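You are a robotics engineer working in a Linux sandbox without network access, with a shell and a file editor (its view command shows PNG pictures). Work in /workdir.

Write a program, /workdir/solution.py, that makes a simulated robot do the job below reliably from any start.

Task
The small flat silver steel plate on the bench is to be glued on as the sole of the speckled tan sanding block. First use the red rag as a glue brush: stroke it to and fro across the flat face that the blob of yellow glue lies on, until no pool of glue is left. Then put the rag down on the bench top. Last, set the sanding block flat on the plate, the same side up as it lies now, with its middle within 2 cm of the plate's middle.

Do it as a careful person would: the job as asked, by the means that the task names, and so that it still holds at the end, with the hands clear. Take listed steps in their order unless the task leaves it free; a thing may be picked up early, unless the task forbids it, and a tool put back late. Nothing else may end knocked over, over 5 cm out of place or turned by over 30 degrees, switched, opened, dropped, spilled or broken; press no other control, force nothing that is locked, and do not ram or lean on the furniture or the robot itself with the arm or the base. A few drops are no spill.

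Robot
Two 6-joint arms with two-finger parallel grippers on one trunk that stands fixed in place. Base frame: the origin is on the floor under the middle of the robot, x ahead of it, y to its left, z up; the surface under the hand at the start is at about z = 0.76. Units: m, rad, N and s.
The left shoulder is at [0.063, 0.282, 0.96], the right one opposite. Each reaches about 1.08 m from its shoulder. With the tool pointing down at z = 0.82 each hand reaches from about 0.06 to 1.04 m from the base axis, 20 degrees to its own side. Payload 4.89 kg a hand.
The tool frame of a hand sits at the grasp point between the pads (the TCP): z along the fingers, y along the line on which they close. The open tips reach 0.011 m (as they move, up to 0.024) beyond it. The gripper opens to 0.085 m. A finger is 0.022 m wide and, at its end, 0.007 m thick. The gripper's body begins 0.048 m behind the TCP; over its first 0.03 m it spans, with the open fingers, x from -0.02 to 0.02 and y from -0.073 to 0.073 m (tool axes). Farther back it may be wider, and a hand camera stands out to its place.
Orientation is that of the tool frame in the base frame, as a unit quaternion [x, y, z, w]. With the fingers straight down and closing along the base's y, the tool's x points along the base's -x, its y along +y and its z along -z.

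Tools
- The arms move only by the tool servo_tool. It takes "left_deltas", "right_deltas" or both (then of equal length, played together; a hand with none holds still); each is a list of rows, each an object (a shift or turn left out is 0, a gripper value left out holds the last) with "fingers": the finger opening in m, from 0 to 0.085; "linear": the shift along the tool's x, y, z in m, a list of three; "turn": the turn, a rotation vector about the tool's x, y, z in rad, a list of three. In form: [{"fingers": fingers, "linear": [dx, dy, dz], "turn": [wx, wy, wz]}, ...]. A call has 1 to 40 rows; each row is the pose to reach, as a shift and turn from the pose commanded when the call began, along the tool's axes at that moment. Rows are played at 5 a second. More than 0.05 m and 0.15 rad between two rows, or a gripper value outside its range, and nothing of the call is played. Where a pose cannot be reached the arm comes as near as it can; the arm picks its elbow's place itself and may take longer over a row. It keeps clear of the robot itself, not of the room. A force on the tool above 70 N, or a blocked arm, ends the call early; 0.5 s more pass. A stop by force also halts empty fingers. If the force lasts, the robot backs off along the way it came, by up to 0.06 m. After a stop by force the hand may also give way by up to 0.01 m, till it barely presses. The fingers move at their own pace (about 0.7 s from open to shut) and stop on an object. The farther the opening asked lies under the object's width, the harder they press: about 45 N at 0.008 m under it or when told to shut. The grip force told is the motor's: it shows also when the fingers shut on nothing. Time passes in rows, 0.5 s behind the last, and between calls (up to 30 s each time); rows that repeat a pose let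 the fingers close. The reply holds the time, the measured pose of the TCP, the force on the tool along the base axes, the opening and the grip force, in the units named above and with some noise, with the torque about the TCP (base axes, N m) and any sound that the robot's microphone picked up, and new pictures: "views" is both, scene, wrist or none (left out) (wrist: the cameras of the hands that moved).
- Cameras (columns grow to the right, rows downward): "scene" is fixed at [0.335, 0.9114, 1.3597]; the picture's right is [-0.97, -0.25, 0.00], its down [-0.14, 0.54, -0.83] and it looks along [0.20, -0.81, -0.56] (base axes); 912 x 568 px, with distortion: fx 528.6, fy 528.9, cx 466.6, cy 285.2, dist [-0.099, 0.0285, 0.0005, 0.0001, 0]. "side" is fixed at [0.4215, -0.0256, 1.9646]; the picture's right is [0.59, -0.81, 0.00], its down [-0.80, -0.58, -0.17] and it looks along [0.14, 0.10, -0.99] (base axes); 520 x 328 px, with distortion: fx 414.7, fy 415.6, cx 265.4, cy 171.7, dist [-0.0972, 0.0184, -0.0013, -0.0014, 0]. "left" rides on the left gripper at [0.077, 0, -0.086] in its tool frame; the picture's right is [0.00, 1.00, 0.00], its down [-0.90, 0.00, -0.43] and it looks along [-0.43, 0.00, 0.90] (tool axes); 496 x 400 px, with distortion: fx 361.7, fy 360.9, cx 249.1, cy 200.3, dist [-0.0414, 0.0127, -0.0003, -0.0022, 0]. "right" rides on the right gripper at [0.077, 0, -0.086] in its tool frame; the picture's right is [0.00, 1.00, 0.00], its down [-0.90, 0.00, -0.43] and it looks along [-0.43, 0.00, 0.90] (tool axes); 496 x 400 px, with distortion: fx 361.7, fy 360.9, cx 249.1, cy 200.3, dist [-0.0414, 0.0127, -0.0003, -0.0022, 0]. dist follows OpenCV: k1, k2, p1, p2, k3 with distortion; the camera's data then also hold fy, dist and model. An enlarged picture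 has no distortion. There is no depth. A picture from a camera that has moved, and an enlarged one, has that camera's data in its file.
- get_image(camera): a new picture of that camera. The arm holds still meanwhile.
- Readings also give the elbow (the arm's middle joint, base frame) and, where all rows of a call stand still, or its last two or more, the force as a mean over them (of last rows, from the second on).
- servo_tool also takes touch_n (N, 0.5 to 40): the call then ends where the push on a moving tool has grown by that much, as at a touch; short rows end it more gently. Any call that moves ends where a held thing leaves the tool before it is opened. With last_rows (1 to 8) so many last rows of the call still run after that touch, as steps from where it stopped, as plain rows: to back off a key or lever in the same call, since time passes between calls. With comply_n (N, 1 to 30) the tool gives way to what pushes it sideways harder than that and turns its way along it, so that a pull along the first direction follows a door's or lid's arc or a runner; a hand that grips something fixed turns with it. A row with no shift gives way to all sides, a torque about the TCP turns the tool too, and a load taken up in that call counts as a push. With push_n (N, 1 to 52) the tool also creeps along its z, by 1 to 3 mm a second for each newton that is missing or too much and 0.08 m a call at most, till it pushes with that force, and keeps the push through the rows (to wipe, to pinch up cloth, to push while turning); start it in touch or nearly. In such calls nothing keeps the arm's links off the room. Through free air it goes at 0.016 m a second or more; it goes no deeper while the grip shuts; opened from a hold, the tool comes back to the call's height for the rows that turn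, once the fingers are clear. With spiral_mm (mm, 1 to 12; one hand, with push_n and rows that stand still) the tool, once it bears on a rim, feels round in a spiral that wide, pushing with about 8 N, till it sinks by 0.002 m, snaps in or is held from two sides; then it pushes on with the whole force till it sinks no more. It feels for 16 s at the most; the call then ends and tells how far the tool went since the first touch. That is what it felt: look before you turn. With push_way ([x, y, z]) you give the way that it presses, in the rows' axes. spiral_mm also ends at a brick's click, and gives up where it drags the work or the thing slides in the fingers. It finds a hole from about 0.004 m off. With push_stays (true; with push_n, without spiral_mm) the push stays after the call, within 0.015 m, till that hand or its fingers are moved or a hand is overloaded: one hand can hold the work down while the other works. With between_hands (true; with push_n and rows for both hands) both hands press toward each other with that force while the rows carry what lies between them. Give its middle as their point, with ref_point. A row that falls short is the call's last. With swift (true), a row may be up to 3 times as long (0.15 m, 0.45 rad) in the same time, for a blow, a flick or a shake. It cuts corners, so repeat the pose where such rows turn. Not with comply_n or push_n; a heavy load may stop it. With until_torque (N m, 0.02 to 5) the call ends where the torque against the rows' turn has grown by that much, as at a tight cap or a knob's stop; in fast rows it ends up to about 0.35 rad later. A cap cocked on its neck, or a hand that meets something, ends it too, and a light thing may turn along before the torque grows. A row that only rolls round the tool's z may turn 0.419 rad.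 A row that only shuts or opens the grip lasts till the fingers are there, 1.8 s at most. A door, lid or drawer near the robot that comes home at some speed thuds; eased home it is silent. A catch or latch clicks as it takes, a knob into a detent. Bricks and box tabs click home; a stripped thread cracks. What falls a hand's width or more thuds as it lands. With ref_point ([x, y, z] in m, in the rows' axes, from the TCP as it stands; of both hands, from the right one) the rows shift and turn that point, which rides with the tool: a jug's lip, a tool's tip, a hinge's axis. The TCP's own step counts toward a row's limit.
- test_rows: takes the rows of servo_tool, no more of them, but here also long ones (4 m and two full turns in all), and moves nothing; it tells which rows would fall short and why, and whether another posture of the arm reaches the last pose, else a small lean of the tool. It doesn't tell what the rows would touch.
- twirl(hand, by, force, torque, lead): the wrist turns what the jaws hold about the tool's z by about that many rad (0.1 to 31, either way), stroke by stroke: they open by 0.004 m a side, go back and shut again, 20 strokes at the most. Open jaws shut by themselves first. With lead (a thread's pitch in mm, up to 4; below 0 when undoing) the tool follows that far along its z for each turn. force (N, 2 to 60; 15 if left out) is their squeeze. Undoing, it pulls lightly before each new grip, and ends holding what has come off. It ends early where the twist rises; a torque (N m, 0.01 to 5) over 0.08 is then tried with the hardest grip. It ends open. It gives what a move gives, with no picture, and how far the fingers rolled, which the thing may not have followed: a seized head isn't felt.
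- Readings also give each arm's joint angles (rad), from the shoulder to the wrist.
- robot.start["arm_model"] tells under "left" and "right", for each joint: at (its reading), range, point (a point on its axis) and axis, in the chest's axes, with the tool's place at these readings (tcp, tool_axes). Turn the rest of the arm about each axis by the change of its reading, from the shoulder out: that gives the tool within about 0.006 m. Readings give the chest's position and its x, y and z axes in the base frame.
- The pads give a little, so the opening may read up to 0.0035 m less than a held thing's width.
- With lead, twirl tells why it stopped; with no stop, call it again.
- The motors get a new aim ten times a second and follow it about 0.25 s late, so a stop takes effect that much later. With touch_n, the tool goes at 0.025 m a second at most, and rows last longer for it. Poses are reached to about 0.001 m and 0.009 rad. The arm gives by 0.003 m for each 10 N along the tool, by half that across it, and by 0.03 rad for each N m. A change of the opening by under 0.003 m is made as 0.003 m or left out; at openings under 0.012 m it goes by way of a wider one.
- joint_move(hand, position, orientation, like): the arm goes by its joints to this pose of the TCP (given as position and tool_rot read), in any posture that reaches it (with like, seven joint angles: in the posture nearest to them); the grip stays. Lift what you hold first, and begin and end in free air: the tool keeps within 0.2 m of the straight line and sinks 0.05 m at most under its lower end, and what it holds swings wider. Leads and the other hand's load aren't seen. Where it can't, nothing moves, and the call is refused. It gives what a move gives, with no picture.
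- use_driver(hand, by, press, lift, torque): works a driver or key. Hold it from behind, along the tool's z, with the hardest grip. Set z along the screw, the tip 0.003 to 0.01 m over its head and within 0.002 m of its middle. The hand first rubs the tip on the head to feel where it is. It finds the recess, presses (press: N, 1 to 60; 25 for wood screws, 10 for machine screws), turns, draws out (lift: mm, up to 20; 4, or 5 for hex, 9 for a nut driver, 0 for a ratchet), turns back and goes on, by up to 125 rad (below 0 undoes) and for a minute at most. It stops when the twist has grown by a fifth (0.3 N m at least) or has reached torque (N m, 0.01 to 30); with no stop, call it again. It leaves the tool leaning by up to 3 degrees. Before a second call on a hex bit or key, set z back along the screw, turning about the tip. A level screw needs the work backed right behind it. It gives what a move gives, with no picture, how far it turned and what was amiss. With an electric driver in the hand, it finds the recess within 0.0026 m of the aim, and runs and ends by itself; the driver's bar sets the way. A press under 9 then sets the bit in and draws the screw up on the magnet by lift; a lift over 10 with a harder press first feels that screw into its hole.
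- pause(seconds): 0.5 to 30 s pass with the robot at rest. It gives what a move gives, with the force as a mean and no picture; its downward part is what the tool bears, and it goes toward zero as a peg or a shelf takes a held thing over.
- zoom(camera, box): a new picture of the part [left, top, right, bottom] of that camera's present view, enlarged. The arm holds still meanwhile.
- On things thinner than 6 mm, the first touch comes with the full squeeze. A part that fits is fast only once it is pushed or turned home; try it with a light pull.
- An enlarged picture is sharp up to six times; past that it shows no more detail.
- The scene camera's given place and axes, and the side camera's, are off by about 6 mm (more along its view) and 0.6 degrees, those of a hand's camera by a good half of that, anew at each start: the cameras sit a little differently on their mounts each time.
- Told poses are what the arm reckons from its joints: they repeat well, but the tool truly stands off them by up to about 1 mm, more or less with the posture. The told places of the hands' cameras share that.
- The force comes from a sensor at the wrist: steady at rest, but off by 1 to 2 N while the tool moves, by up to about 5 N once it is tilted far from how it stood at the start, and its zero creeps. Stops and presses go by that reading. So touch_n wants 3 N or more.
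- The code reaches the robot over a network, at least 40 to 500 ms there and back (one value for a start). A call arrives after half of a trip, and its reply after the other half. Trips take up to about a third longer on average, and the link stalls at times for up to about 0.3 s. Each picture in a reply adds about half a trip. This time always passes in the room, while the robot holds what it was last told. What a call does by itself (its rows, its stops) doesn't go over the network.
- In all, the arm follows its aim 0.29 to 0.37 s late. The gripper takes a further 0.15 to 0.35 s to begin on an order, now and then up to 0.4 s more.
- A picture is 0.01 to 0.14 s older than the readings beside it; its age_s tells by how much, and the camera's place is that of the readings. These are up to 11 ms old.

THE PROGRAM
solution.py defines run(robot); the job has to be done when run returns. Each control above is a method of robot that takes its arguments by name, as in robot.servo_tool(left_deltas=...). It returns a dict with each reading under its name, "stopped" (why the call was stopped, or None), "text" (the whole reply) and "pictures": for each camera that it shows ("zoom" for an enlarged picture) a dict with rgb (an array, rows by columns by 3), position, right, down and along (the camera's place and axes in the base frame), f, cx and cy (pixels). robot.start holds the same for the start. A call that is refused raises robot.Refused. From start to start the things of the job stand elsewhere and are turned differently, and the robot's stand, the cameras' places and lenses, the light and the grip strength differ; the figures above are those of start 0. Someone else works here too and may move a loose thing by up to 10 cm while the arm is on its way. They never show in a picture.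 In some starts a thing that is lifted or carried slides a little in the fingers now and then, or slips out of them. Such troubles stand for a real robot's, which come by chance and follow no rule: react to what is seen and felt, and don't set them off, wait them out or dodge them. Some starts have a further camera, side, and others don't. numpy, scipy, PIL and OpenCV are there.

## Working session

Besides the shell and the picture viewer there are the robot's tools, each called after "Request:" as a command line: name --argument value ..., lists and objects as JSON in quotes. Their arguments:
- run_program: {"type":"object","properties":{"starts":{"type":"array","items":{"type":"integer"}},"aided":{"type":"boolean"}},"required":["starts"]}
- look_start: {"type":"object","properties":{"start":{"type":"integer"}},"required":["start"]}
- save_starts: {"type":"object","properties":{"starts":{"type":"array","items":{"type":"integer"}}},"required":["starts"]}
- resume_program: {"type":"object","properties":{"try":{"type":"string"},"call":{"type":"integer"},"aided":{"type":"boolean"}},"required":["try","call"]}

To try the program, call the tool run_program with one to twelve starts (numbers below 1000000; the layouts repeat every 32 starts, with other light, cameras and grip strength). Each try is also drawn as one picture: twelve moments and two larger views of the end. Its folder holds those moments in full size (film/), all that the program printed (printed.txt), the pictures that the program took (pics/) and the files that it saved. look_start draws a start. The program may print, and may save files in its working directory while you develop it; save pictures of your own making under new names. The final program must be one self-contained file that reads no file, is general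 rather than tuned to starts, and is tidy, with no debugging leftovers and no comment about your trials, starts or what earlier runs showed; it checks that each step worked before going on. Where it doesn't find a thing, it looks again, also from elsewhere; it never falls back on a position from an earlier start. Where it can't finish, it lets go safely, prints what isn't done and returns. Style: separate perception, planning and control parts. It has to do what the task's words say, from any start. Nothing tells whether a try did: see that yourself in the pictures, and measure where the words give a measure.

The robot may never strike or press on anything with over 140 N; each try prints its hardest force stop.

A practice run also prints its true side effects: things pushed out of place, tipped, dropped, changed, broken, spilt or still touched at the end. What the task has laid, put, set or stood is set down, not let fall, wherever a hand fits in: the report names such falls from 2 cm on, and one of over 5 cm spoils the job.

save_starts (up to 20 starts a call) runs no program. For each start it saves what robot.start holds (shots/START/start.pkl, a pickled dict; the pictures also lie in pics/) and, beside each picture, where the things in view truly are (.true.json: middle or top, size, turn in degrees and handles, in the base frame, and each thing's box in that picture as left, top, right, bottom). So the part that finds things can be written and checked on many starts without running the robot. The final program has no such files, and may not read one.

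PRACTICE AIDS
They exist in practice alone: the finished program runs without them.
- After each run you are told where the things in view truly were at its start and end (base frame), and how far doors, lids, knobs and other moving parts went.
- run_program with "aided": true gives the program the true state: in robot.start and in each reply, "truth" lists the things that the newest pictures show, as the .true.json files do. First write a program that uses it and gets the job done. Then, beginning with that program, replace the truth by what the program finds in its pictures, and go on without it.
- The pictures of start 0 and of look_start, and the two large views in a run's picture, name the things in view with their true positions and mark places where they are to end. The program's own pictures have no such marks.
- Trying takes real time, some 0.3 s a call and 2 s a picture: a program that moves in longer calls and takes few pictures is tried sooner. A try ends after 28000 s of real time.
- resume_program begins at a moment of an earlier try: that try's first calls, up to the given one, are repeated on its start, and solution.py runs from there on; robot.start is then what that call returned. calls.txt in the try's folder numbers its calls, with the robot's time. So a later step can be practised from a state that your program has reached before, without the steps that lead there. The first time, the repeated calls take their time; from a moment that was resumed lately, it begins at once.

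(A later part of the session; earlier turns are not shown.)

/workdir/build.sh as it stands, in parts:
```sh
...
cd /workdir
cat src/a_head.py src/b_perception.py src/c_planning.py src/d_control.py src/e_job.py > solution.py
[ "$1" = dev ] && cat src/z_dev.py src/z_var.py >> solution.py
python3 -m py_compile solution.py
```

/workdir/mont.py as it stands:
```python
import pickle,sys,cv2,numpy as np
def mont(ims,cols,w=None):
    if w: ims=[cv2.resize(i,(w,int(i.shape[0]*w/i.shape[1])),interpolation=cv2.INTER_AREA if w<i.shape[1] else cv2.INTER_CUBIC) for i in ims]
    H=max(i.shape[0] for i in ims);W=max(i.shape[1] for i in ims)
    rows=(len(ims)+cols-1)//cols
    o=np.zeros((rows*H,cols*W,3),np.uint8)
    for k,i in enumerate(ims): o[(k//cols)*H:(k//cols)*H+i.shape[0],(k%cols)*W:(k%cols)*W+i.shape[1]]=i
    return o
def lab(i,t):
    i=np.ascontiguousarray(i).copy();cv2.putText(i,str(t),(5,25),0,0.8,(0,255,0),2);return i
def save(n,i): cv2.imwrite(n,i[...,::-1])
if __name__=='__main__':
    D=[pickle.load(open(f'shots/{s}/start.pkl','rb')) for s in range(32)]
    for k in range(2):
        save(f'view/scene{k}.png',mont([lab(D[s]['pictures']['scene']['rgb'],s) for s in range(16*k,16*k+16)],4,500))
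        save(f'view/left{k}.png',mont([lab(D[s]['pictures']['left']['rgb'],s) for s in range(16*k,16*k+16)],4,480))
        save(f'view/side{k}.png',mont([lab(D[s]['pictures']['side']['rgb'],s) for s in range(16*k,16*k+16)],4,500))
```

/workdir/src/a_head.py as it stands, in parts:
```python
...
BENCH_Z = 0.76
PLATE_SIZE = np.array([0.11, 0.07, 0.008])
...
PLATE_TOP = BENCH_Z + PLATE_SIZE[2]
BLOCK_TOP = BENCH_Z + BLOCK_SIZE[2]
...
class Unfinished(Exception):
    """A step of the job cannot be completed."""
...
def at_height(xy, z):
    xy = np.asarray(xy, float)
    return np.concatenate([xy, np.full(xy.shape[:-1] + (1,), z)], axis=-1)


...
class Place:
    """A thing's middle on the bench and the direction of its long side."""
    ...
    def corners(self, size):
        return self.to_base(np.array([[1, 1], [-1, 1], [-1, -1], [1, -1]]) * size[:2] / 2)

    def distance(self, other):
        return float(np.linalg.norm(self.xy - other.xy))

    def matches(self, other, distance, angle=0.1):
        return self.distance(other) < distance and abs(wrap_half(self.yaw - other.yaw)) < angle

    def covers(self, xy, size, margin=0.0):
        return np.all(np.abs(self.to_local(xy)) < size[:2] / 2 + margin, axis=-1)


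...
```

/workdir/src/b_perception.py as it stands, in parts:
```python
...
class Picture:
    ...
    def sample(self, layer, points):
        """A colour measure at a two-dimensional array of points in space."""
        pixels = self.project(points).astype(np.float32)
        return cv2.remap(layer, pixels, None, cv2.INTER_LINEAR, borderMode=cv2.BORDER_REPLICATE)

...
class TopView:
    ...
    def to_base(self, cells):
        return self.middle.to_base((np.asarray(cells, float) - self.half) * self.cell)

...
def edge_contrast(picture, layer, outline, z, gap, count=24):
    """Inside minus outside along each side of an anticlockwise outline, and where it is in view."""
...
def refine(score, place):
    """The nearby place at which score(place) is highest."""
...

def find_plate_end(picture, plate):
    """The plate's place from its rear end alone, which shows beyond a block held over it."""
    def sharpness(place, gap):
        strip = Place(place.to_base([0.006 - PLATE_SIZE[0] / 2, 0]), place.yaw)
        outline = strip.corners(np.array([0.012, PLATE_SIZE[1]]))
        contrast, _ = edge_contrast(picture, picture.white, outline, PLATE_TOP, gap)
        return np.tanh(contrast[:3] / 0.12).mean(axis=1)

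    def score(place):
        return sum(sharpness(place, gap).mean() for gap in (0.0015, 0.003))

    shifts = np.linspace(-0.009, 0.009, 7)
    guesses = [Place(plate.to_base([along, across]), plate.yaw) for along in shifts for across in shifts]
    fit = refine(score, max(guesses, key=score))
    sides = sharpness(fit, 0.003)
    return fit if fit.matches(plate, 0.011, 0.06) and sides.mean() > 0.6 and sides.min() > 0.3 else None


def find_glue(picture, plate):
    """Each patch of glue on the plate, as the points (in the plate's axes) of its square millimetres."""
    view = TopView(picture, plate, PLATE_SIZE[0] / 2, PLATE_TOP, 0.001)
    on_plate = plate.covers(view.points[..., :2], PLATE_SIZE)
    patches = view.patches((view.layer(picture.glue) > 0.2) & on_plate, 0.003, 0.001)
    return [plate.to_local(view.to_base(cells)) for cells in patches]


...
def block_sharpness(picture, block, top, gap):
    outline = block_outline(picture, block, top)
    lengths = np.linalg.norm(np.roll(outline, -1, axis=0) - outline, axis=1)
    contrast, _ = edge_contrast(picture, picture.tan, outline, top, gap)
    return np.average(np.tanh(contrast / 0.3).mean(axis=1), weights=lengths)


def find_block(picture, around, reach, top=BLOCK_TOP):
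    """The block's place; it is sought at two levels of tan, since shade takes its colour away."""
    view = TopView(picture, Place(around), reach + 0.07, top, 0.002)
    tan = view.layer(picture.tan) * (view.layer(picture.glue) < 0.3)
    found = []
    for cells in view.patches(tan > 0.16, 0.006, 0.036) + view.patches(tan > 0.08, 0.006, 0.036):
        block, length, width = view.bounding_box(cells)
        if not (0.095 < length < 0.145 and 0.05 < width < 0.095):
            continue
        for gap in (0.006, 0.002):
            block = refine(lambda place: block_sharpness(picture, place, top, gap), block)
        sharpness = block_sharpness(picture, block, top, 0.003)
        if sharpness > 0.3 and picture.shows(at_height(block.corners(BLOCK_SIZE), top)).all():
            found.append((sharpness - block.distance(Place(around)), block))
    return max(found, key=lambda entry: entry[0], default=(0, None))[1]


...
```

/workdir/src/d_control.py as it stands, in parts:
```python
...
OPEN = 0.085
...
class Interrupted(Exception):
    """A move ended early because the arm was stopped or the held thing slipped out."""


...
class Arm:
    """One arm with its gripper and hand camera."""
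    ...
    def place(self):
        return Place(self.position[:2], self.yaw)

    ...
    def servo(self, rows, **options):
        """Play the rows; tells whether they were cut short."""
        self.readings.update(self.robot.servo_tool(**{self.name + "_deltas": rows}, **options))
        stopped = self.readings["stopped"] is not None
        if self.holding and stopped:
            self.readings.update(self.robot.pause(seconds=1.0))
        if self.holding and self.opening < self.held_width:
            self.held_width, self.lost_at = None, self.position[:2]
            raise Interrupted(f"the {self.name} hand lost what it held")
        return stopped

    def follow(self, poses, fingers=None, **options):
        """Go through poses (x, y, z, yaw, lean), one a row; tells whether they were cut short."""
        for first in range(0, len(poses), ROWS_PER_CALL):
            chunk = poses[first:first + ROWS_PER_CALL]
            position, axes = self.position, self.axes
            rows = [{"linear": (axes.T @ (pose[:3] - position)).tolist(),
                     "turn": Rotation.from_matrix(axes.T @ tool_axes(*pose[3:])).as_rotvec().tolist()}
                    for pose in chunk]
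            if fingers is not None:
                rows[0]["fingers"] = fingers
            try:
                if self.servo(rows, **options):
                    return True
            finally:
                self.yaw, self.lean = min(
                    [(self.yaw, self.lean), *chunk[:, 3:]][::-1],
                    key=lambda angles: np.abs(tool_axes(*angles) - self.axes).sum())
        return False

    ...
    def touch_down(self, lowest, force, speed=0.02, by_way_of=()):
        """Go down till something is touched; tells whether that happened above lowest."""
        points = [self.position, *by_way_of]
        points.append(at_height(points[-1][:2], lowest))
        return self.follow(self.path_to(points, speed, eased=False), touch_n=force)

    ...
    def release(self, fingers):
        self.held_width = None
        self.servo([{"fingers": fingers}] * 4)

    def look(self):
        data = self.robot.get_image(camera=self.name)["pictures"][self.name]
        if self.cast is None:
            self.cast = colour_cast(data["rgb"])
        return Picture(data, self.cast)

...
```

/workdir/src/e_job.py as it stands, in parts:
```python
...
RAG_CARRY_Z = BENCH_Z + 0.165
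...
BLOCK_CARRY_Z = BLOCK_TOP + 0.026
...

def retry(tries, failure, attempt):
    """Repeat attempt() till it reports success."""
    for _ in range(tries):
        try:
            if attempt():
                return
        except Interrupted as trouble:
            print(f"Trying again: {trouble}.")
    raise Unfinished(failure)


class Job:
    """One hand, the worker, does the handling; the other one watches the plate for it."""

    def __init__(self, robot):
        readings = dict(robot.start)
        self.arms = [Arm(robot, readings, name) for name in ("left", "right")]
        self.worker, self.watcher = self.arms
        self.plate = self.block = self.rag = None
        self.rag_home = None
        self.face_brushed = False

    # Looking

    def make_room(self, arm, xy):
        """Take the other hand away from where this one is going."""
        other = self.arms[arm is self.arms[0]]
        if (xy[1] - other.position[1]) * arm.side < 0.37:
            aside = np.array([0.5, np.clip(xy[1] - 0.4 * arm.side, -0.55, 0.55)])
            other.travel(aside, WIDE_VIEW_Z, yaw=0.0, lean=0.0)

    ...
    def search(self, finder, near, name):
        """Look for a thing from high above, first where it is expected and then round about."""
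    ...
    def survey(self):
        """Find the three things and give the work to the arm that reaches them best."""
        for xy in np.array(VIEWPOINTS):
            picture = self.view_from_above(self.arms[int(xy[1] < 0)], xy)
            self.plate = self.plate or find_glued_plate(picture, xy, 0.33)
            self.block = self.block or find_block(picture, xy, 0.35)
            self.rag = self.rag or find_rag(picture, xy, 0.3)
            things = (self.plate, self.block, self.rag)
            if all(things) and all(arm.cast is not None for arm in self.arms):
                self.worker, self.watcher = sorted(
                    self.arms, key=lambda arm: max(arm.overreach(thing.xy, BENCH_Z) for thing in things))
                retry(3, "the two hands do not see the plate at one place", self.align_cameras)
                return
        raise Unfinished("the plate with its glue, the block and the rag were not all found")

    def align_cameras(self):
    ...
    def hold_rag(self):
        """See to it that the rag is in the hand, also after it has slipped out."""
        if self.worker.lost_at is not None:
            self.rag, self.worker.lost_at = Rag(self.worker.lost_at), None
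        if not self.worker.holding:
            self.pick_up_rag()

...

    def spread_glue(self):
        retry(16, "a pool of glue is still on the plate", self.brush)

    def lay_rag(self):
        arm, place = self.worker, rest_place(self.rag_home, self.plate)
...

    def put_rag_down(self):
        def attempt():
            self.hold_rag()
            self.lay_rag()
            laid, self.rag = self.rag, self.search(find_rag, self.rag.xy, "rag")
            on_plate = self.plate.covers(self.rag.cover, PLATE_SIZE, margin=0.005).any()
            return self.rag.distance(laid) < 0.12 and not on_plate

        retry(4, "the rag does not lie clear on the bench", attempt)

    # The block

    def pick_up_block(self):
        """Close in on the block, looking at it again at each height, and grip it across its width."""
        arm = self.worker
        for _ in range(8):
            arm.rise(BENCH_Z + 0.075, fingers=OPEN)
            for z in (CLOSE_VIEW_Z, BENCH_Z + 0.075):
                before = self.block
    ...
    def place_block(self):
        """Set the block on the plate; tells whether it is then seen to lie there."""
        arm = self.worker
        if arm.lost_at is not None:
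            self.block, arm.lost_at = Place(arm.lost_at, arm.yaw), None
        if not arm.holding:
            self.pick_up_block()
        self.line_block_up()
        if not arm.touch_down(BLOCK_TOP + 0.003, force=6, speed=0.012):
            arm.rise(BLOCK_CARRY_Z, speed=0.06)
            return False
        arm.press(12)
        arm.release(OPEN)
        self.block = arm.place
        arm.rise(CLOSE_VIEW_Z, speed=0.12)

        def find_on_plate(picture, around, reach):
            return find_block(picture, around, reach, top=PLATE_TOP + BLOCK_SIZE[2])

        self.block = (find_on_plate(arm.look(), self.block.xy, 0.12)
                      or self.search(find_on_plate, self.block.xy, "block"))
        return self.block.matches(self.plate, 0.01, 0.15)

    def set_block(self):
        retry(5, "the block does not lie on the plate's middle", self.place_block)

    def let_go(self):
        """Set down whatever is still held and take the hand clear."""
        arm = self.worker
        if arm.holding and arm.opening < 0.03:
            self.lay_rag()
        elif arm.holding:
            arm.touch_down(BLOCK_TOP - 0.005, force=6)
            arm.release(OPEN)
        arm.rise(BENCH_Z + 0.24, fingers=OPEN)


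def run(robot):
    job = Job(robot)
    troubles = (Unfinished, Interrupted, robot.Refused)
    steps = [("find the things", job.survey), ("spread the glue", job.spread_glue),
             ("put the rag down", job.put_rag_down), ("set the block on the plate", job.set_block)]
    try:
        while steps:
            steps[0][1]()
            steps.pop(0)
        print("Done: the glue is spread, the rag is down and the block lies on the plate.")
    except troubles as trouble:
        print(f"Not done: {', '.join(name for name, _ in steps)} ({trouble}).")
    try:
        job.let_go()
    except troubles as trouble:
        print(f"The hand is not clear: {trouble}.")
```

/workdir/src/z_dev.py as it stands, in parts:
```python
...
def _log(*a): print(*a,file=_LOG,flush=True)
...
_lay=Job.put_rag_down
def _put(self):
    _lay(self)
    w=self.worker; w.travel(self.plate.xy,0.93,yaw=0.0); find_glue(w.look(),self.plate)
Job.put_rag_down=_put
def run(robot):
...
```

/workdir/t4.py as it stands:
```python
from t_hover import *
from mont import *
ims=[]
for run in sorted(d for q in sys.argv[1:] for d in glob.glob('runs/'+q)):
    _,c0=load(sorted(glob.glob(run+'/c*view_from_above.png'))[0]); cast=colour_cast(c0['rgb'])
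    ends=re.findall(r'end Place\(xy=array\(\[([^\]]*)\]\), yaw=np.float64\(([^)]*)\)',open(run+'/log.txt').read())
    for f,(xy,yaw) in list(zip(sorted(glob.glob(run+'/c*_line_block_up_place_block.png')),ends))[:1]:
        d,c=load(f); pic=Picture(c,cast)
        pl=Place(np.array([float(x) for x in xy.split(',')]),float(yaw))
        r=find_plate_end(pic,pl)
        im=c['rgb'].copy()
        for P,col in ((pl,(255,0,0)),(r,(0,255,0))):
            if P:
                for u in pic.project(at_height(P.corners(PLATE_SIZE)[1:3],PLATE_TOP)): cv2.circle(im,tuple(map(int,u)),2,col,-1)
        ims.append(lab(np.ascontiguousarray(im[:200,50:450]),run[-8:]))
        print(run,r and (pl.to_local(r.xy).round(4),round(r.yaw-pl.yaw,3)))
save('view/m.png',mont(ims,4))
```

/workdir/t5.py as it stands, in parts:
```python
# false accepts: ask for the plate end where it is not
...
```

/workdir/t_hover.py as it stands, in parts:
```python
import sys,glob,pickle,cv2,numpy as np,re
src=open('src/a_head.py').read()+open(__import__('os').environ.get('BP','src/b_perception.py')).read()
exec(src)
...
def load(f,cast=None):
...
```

View /workdir/view/m.png

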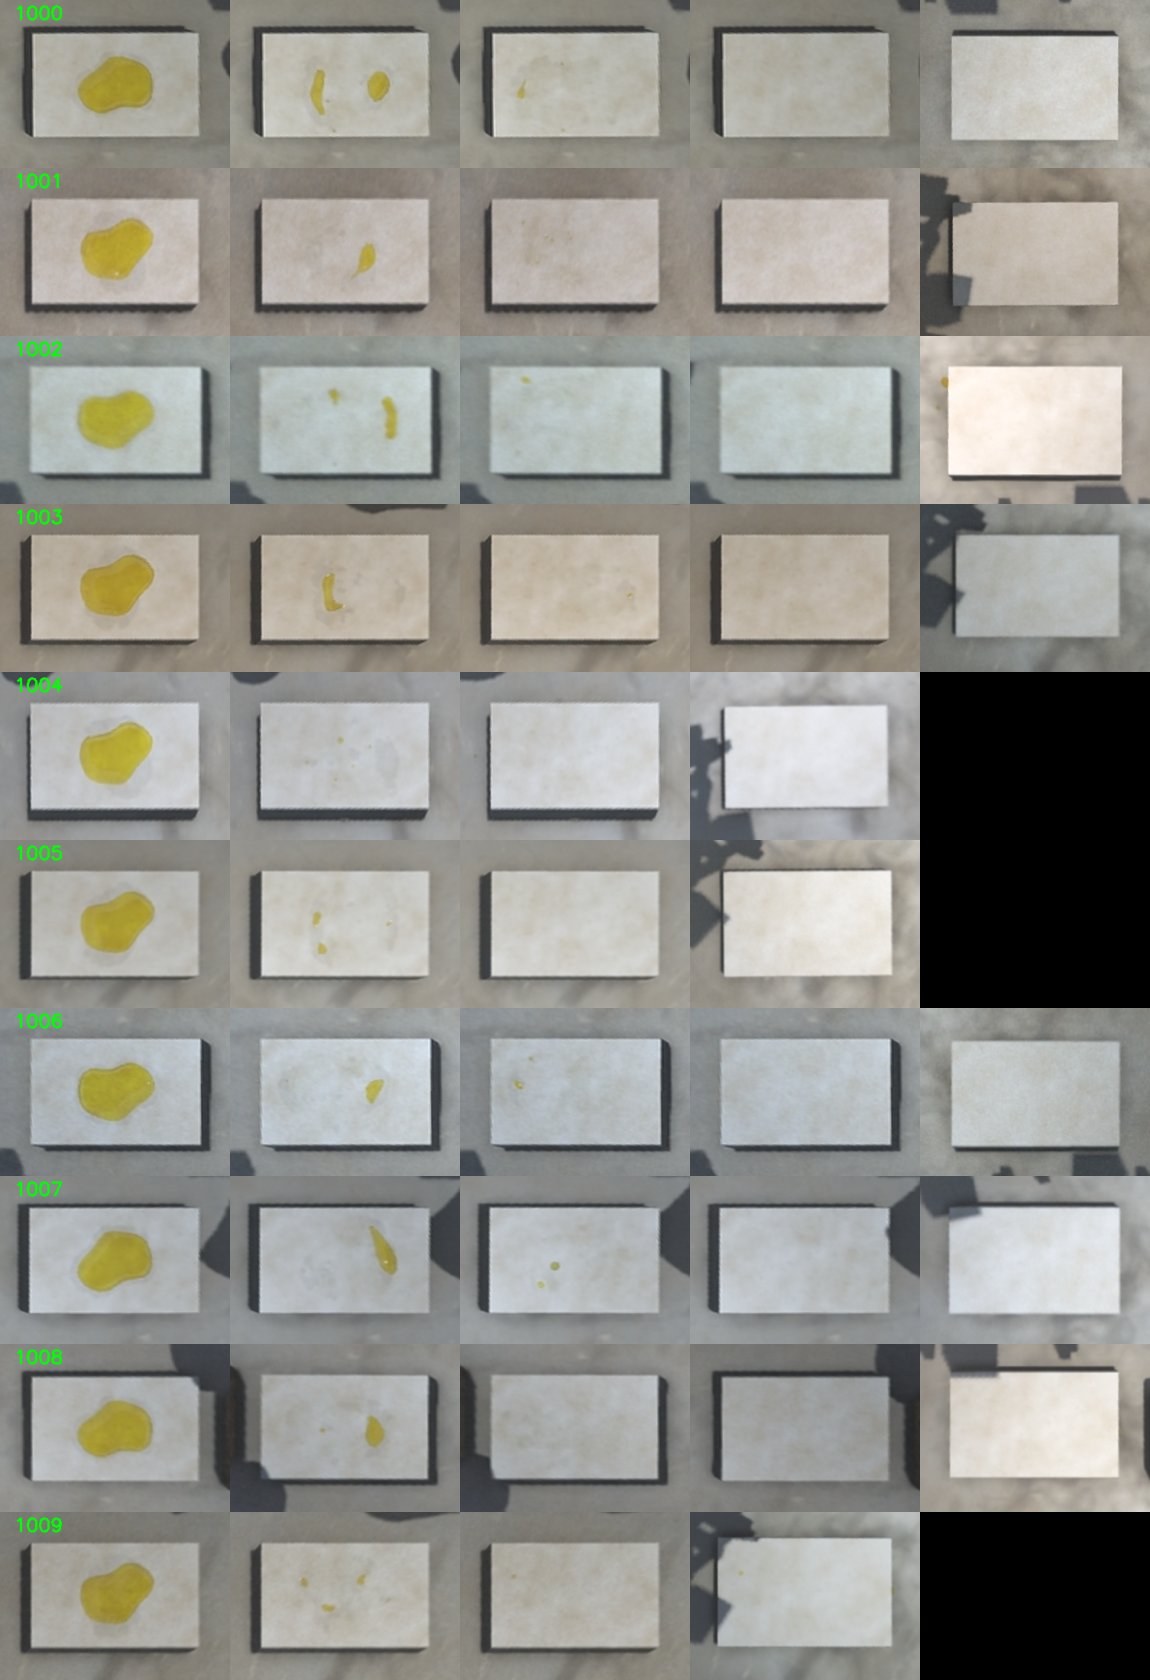

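```bash
cd /workdir && cat > scan.py <<'EOF'
import sys,glob,re,numpy as np
def arr(s): return np.array([float(x) for x in s.split(',')])
for d in sorted(d for q in sys.argv[1:] for d in glob.glob('runs/'+q)):
    t=open(d+'/log.txt').read()
    B=[(arr(a),float(s)) for a,s in re.findall(r'block Place\(xy=array\(\[([^\]]*)\]\).*\) ([\d.]+)\n',t)]
    R=[arr(a) for a in re.findall(r'rag \(array\(\[([^\]]*)\]',t)]
    P=[(arr(a),float(l)) for a,l in re.findall(r'plate Place\(xy=array\(\[([^\]]*)\]\).* like ([\d.]+)',t)]
    n=lambda v:round(float(np.linalg.norm(v))*1000)
    st=[l for l in t.split('\n') if ('stopped' in l and 'TOUCH' not in l) or "['" in l]
    print(d[5:],'blk',[n(b[0]-B[0][0]) for b in B[1:-1]],'sh',min(b[1] for b in B),'rag',[n(r-R[0]) for r in R[1:]],'pl',max(n(p[0]-P[1][0]) for p in P),'like',[p[1] for p in P if p[1]<.8],
      'None:',{k:len(re.findall(r'   '+k+r' .*None',t)) for k in ('block','rag','end')},'held',[round(arr(h.replace('  ',' ').strip().replace(' ',',').replace(',,',','))[0]*1000) for h in re.findall(r'held \[([^\]]*)\]',t)] if 0 else re.findall(r'held \[ *(\S+)',t), 'zoom',t.count('zoom'))
    for l in st: print('     ',l[:60],'...',l[-120:])
EOF
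python3 scan.py '010*' '011*'; python3 t4.py '011*'
```

```text
010_start100 blk [5, 6] sh 0.81 rag [4, 39] pl 2 like [] None: {'block': 0, 'rag': 1, 'end': 0} held ['0.002', '0.001'] zoom 6
010_start101 blk [4, 6] sh 0.67 rag [3, 13] pl 1 like [] None: {'block': 0, 'rag': 1, 'end': 0} held ['-0.001', '0.'] zoom 6
010_start102 blk [2, 1] sh 0.66 rag [2, 32] pl 2 like [] None: {'block': 0, 'rag': 1, 'end': 0} held ['0.', '-0.'] zoom 6
010_start103 blk [3, 3] sh 0.81 rag [8, 7] pl 3 like [] None: {'block': 0, 'rag': 1, 'end': 0} held ['0.002', '0.002'] zoom 7
010_start116 blk [8, 9] sh 0.66 rag [6, 36] pl 2 like [] None: {'block': 0, 'rag': 1, 'end': 2} held ['-0.', '-0.'] zoom 8
010_start117 blk [6, 6] sh 0.65 rag [5, 34] pl 3 like [] None: {'block': 0, 'rag': 1, 'end': 2} held ['0.', '-0.'] zoom 7
010_start118 blk [2, 2] sh 0.77 rag [5, 38] pl 1 like [] None: {'block': 0, 'rag': 1, 'end': 0} held ['0.002', '0.002'] zoom 6
010_start119 blk [2, 2] sh 0.67 rag [2, 9] pl 1 like [] None: {'block': 0, 'rag': 1, 'end': 0} held ['0.003', '0.002'] zoom 6
011_start1000 blk [10, 7] sh 0.65 rag [6, 24] pl 3 like [] None: {'block': 0, 'rag': 1, 'end': 0} held ['-0.', '-0.001'] zoom 6
011_start1001 blk [6, 4] sh 0.67 rag [9, 16] pl 3 like [] None: {'block': 0, 'rag': 1, 'end': 0} held ['0.001', '-0.001'] zoom 6
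011_start1002 blk [5, 4] sh 0.67 rag [2, 13] pl 3 like [] None: {'block': 0, 'rag': 1, 'end': 0} held ['-0.002', '-0.002'] zoom 6
011_start1003 blk [7, 8, 71, 69, 69] sh 0.44 rag [3, 24] pl 4 like [0.3] None: {'block': 0, 'rag': 1, 'end': 2} held ['-0.001', '-0.', '-0.001'] zoom 7
      70 t=215.9 left move<travel<inspect_plate<line_block_up p=[0 ...  op=0.0504 g=0.0 stopped in row 8 (left hand): the held thing left the tool; the commanded pose is now the measured one 
011_start1004 blk [5, 8] sh 0.41 rag [3, 22] pl 4 like [0.73] None: {'block': 0, 'rag': 1, 'end': 2} held ['-0.001', '-0.002'] zoom 6
011_start1005 blk [6, 5] sh 0.74 rag [5, 20] pl 1 like [] None: {'block': 0, 'rag': 1, 'end': 0} held ['0.004', '0.004'] zoom 5
011_start1006 blk [4, 5] sh 0.67 rag [3, 6] pl 0 like [] None: {'block': 0, 'rag': 1, 'end': 0} held ['0.002', '0.002'] zoom 6
011_start1007 blk [4, 4] sh 0.68 rag [3, 27] pl 2 like [] None: {'block': 0, 'rag': 1, 'end': 0} held ['-0.', '-0.001'] zoom 6
011_start1008 blk [9, 9] sh 0.61 rag [8, 26] pl 1 like [] None: {'block': 0, 'rag': 1, 'end': 0} held ['0.002', '0.001'] zoom 6
011_start1009 blk [3, 4] sh 0.7 rag [6, 28] pl 3 like [] None: {'block': 0, 'rag': 1, 'end': 0} held ['-0.001', '-0.001'] zoom 5
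runs/011_start1000 (array([-0.0055, -0.0053]), np.float64(-0.009))
runs/011_start1001 (array([ 0.0013, -0.0027]), np.float64(-0.034))
runs/011_start1002 (array([-0.0032,  0.0041]), np.float64(0.012))
runs/011_start1003 None
runs/011_start1004 (array([0.0029, 0.    ]), np.float64(0.022))
runs/011_start1005 (array([ 0.0059, -0.0006]), np.float64(0.001))
runs/011_start1006 (array([-0.0006,  0.0035]), np.float64(-0.001))
runs/011_start1007 (array([ 0.0022, -0.0006]), np.float64(0.018))
runs/011_start1008 (array([0.0023, 0.0082]), np.float64(0.016))
runs/011_start1009 (array([-0.0003,  0.006 ]), np.float64(0.022))
```

View /workdir/view/m.png

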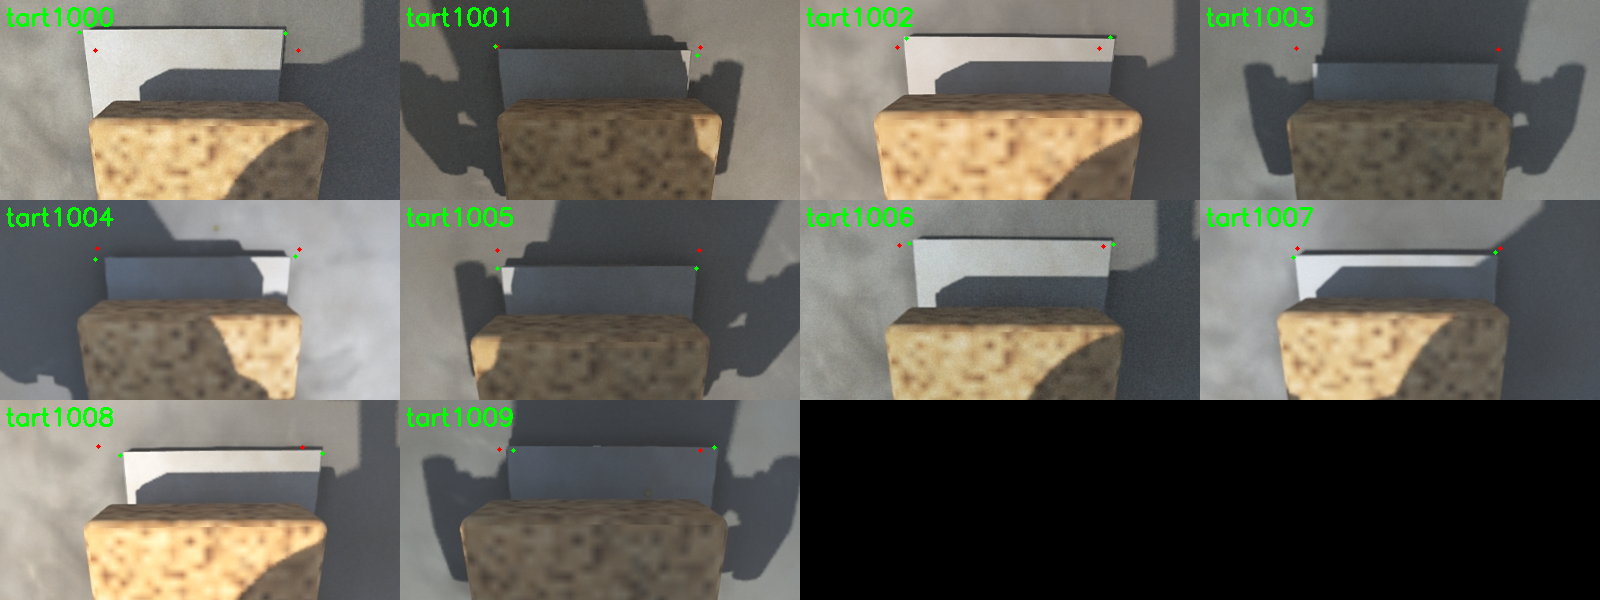

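```bash
cd /workdir && python3 - <<'EOF'
p='src/b_perception.py'
s=open(p).read()
a=s.index('def find_plate_end'); b=s.index('def find_glue(')
s=s[:a]+'''def find_plate_end(picture, plate):
    """The plate's place from its rear end alone, which shows beyond a block held over it.

    From so close, the error in the camera's place changes the plate's apparent width.
    """
    def sharpness(place, width, gap):
        strip = Place(place.to_base([0.005 - PLATE_SIZE[0] / 2, 0]), place.yaw)
        outline = strip.corners(np.array([0.01, width]))
        contrast, _ = edge_contrast(picture, picture.white, outline, PLATE_TOP, gap, count=12)
        return np.tanh(contrast[:3] / 0.12).mean(axis=1)

    shifts = np.linspace(-0.009, 0.009, 7)
    guesses = [(Place(plate.to_base([along, across]), plate.yaw), scale * PLATE_SIZE[1])
               for along in shifts for across in shifts for scale in (0.92, 0.96, 1.0, 1.04, 1.08)]
    fit, width = max(guesses, key=lambda guess: sharpness(*guess, 0.002).mean())
    fit = refine(lambda place: sum(sharpness(place, width, gap).mean() for gap in (0.001, 0.002)), fit)
    sides = sharpness(fit, width, 0.002)
    return fit if fit.matches(plate, 0.012, 0.06) and sides.mean() > 0.6 and sides.min() > 0.3 else None


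'''+s[b:]
s=s.replace('''        sharpness = block_sharpness(picture, block, top, 0.003)
        if sharpness > 0.3 and''','''        sharpness = np.mean([block_sharpness(picture, block, top, gap) for gap in (0.003, 0.007)])
        if sharpness > 0.3 and''')
open(p,'w').write(s)
EOF
sed 's/^    return fit if fit.matches/    print(sides.round(2),round(width,4),end=" ")\n    return fit if fit.matches/' src/b_perception.py > /tmp/bp.py; time BP=/tmp/bp.py python3 t4.py '010*' '011*'; python3 t5.py '010*' '011*'; grep -l "oil quench" shots/*/pics/*.true.json | head -1 | xargs python3 -c "
import json,sys
j=json.load(open(sys.argv[1])); j=j['things'] if isinstance(j,dict) else j
print([x for x in j if 'oil' in x['name']])"
python3 - <<'EOF'
import glob,re,numpy as np
for d in sorted(glob.glob('/workdir/runs/01[01]*')):
    t=open(d+'/log.txt').read()
    e=re.findall(r'array\(\[([^\]]*)\]',re.findall(r'   end .*',t)[-1])[-1]; b=re.findall(r'array\(\[([^\]]*)\]',re.findall(r'   block .*',t)[-1])[0]
    print(round(1000*np.linalg.norm(np.array(eval(e))-eval(b)),1),end=' ')
EOF
```

```text
[1. 1. 1.] 0.07 runs/010_start100 (array([-0.0014,  0.0003]), np.float64(-0.014))
[0.99 1.   0.99] 0.0672 runs/010_start101 (array([0.0024, 0.0013]), np.float64(0.004))
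[1.   1.   0.99] 0.07 runs/010_start102 (array([-0.0002,  0.002 ]), np.float64(0.011))
[1. 1. 1.] 0.07 runs/010_start103 (array([-0.0019, -0.0018]), np.float64(0.009))
[1. 1. 1.] 0.0672 runs/010_start116 (array([ 0.    , -0.0019]), np.float64(-0.002))
[0.08 1.   0.99] 0.0644 runs/010_start117 None
[1. 1. 1.] 0.0672 runs/010_start118 (array([ 0.0013, -0.0028]), np.float64(0.005))
[1. 1. 1.] 0.0672 runs/010_start119 (array([ 0.0008, -0.0018]), np.float64(0.017))
[1. 1. 1.] 0.0672 runs/011_start1000 (array([-0.0059, -0.005 ]), np.float64(0.004))
[0.56 0.91 1.  ] 0.0756 runs/011_start1001 (array([0.0005, 0.003 ]), np.float64(0.006))
[1. 1. 1.] 0.0728 runs/011_start1002 (array([-0.0027,  0.0035]), np.float64(0.002))
[0.96 0.98 0.63] 0.0672 runs/011_start1003 (array([0.0048, 0.0029]), np.float64(0.01))
[0.99 0.99 1.  ] 0.0644 runs/011_start1004 (array([ 0.0029, -0.0005]), np.float64(-0.0))
[0.99 0.99 1.  ] 0.0672 runs/011_start1005 (array([0.0054, 0.0003]), np.float64(0.005))
[1. 1. 1.] 0.0672 runs/011_start1006 (array([-0.0012,  0.0033]), np.float64(-0.005))
[0.98 1.   1.  ] 0.07 runs/011_start1007 (array([ 0.0029, -0.0007]), np.float64(0.006))
[0.99 1.   1.  ] 0.0672 runs/011_start1008 (array([0.0017, 0.0088]), np.float64(0.024))
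[0.98 0.99 0.01] 0.0672 runs/011_start1009 None
runs/010_start100 [0.02, 0] [0.0277 0.0082]
runs/010_start101 [0.02, 0] [ 0.0257 -0.0092]
runs/010_start102 [0.02, 0] [0.025  0.0017]
runs/010_start117 [0.02, 0] [ 0.0271 -0.008 ]
runs/010_start118 [0.02, 0] [0.0288 0.0052]
runs/011_start1000 [0.02, 0] [ 0.025  -0.0021]
runs/011_start1001 [0.02, 0] [ 0.022  -0.0031]
runs/011_start1002 [0.02, 0] [0.022  0.0048]
runs/011_start1003 [0.02, 0] [ 0.0246 -0.007 ]
runs/011_start1004 [0.02, 0] [ 0.0257 -0.0076]
runs/011_start1007 [0.02, 0] [0.0226 0.0106]
runs/011_start1008 [0.02, 0] [0.0256 0.0092]
126 12
[{'name': 'oil quench can', 'centre': [0.605, 0.825, 0.93], 'size': [0.12, 0.12, 0.34], 'yaw': -80.0, 'tilt': 0, 'foot_top_z': [0.76, 1.1]}]
2.7 3.7 1.4 1.7 2.2 1.6 2.4 3.3 3.7 4.6 2.4 1.9 2.2 5.0 1.1 3.4 1.9 3.3 
real	0m2.169s
user	0m2.235s
sys	0m0.092s
```

```bash
cd /workdir && python3 - <<'EOF'
p='src/b_perception.py'
s=open(p).read()
s=s.replace('''    sides = sharpness(fit, width, 0.002)
    return fit if fit.matches(plate, 0.012, 0.06) and sides.mean() > 0.6 and sides.min() > 0.3 else None
''','''    sides = sharpness(fit, width, 0.002)
    inside = at_height(fit.to_base([[[-0.05, across] for across in np.linspace(-0.025, 0.025, 9)]]), PLATE_TOP)
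    grey = np.median(picture.sample(picture.tan, inside)) < 0.1
    sharp = sides.mean() > 0.6 and sides.min() > 0.3
    return fit if grey and sharp and fit.matches(plate, 0.012, 0.06) else None
''')
open(p,'w').write(s)

p='src/d_control.py'
s=open(p).read()
s=s.replace('''        self.readings.update(self.robot.servo_tool(**{self.name + "_deltas": rows}, **options))
''','''        try:
            self.readings.update(self.robot.servo_tool(**{self.name + "_deltas": rows}, **options))
        except self.robot.Refused as refusal:
            raise Interrupted(f"a move of the {self.name} arm was refused: {refusal}") from refusal
''')
s=s.replace('''"""A move ended early because the arm was stopped or the held thing slipped out."""''','''"""A move was not completed, or the held thing slipped out."""''')
open(p,'w').write(s)

p='src/e_job.py'
s=open(p).read()
a=s.index('def retry('); b=s.index('class Job:')
s=s[:a]+s[b:]
s=s.replace('''    """One hand, the worker, does the handling; the other one watches the plate for it."""
''','''    """One hand, the worker, does the handling; the other one watches the plate for it.

    Each step makes one attempt and tells whether its result was then seen to be right.
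    """
''')
s=s.replace('''                retry(3, "the two hands do not see the plate at one place", self.align_cameras)
                return
        raise Unfinished("the plate with its glue, the block and the rag were not all found")
''','''                return True
        return False
''')
s=s.replace('''    def spread_glue(self):
        retry(16, "a pool of glue is still on the plate", self.brush)

''','')
a=s.index('    def put_rag_down('); b=s.index('    # The block')
s=s[:a]+'''    def put_rag_down(self):
        """Lay the rag on the bench; tells whether it is then seen there, clear of the plate."""
        self.hold_rag()
        self.lay_rag()
        laid, self.rag = self.rag, self.search(find_rag, self.rag.xy, "rag")
        on_plate = self.plate.covers(self.rag.cover, PLATE_SIZE, margin=0.005).any()
        return self.rag.distance(laid) < 0.12 and not on_plate

'''+s[b:]
s=s.replace('''    def set_block(self):
        retry(5, "the block does not lie on the plate's middle", self.place_block)

''','')
s=s.replace("arm.touch_down(BLOCK_TOP + 0.003, force=6, speed=0.012)","arm.touch_down(BLOCK_TOP - 0.008, force=6, speed=0.012)")
s=s.replace("arm.touch_down(BLOCK_TOP - 0.005, force=6)","arm.touch_down(BLOCK_TOP - 0.008, force=6)")
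s=s.replace("self.block.matches(self.plate, 0.01, 0.15)","self.block.matches(self.plate, 0.012, 0.15)")
a=s.index('def run(robot)')
s=s[:a]+'''def repeat(step, tries):
    """Make attempts at a step till one of them is seen to have worked."""
    for _ in range(tries):
        try:
            if step():
                return
        except Interrupted as trouble:
            print(f"Trying again: {trouble}.")
    raise Unfinished(f"no success in {tries} attempts")


def run(robot):
    job = Job(robot)
    steps = [("find the plate, the block and the rag", job.survey, 2),
             ("get both hands to see the plate", job.align_cameras, 3),
             ("spread the glue", job.brush, 18),
             ("put the rag down", job.put_rag_down, 4),
             ("set the block on the plate", job.place_block, 6)]
    troubles = (Unfinished, Interrupted, robot.Refused)
    try:
        while steps:
            repeat(*steps[0][1:])
            steps.pop(0)
        print("Done: the glue is spread, the rag is down and the block lies on the plate.")
    except troubles as trouble:
        print(f"Not done: {'; '.join(step[0] for step in steps)} ({trouble}).")
    try:
        job.let_go()
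    except troubles as trouble:
        print(f"The hand is not clear: {trouble}.")
'''
open(p,'w').write(s)
s=open('src/z_dev.py').read()
s=s.replace('''    _lay(self)
    w=self.worker; w.travel(self.plate.xy,0.93,yaw=0.0); find_glue(w.look(),self.plate)
''','''    r=_lay(self)
    if r: w=self.worker; w.travel(self.plate.xy,0.93,yaw=0.0); find_glue(w.look(),self.plate)
    return r
''')
open('src/z_dev.py','w').write(s)
EOF
python3 t4.py '010*' '011*' | grep -c None; python3 t5.py '010*' '011*'
cat > src/z_var.py <<'EOF'

def _variant(start):
    faults={104:['rag_drop_staging','block_shift_survey'],105:['rag_drop_on_plate','block_shift_last_across'],
            106:['rag_shift_survey','block_drop_hover'],107:['rag_shift_last','block_drop_half','plate_shift_brush'],
            108:['rag_drop_near_plate','plate_shift_hover'],109:['rag_drop_on_block','block_shift_last_along'],
            110:['plate_shift_stroke','rag_drop_return'],120:['rag_offcentre','block_shift_mid','plate_shift_staging']}.get(start,[])
    _log('VARIANT',start,faults)
    def once(name):
        if name in faults: faults.remove(name); _log('FAULT',name); return True
    def drop(arm):
        w=arm.held_width; arm.release(OPEN); arm.held_width=w
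        arm.servo([{'fingers':0.0 if w<0.01 else 0.05}]*6)
    def wrap(cls,name,before=None,after=None):
        old=getattr(cls,name)
        def f(self,*a,**k):
            if before: before(self,*a)
            r=old(self,*a,**k)
            if after: after(self,*a)
            return r
        setattr(cls,name,f)
    def sh(p,d,t=0.0):
        p.xy=p.xy+d; p.yaw+=t
        if getattr(p,'cover',None) is not None: p.cover=p.cover+d
    def aligned(j):
        if once('block_shift_survey'): sh(j.block,[0.06,-0.08],0.4)
        if once('rag_shift_survey'): sh(j.rag,[-0.06,0.08])
        if once('plate_shift_brush'): sh(j.plate,[0.03,-0.095],0.4)
    wrap(Job,'align_cameras',after=aligned)
    n=[0]
    def inspected(j,*a):
        arm=j.worker
        if arm.opening<0.03:
            n[0]+=1
            if n[0]==2 and once('rag_drop_staging'): drop(arm)
            if n[0]==2 and once('rag_drop_on_plate'): arm.travel(j.plate.xy+[0.01,0.01],0.86); drop(arm)
            if n[0]==1 and once('rag_drop_near_plate'): arm.travel(j.plate.xy+[0.0,-0.075],RAG_CARRY_Z); drop(arm)
            if n[0]==2 and once('rag_drop_on_block'): arm.travel(j.block.xy+[0.01,-0.01],RAG_CARRY_Z); drop(arm)
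        else:
            if once('block_drop_hover'): arm.travel(j.plate.xy+[0.005,0.014],BLOCK_CARRY_Z,speed=.1); drop(arm)
            if once('block_drop_half'): arm.travel(j.plate.xy+[0.0,0.062],BLOCK_CARRY_Z,speed=.1); drop(arm)
            if once('plate_shift_hover'): sh(j.plate,[0.02,0.035])
    wrap(Job,'inspect_plate',after=inspected)
    def stroking(j,s):
        if n[0]==2 and once('plate_shift_stroke'): sh(j.plate,[-0.02,-0.06])
    wrap(Job,'stroke',before=stroking)
    def gripping(j):
        if once('block_shift_last_across'): sh(j.block,j.block.to_base([0,0.035])-j.block.xy)
        if once('block_shift_last_along'): sh(j.block,j.block.to_base([0.04,0.005])-j.block.xy)
    wrap(Job,'grip_block',before=gripping)
    def laying(j):
        if once('rag_drop_return'): j.make_room(j.worker,j.rag_home.xy); j.worker.travel(j.rag_home.xy+[0,0.1],RAG_CARRY_Z); drop(j.worker)
    wrap(Job,'lay_rag',before=laying)
    def lining(j):
        if once('plate_shift_staging'): sh(j.plate,[-0.07,0.07],0.5)
    wrap(Job,'line_block_up',before=lining)
    global find_rag,find_block,pinch_place
    fr,fb,pp=find_rag,find_block,pinch_place
    def find_rag(picture,around,reach):
        r=fr(picture,around,reach)
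        if r and reach==0.2 and 'rag_shift_last' in faults and once('rag_shift_last'):
            globals()['_shift']=True
        return r
    def pinch_place(rag,*a):
        if globals().pop('_shift',0): sh(rag,[0.0,0.06])
        p=pp(rag,*a)
        if once('rag_offcentre'): p.xy=p.xy+[-0.025,0.03]
        return p
    def find_block(picture,around,reach,top=BLOCK_TOP):
        r=fb(picture,around,reach,top)
        return r
    def moving(arm,*a):
        pass
    oldt=Arm.travel
    def travel(self,xy,z,**k):
        if abs(z-(BENCH_Z+0.075))<1e-6 and 'lean' in k and once('block_shift_mid'): xy=xy+[0.05,0.06]
        return oldt(self,xy,z,**k)
    Arm.travel=travel
EOF
./build.sh dev
```

```text
2
126 0
```

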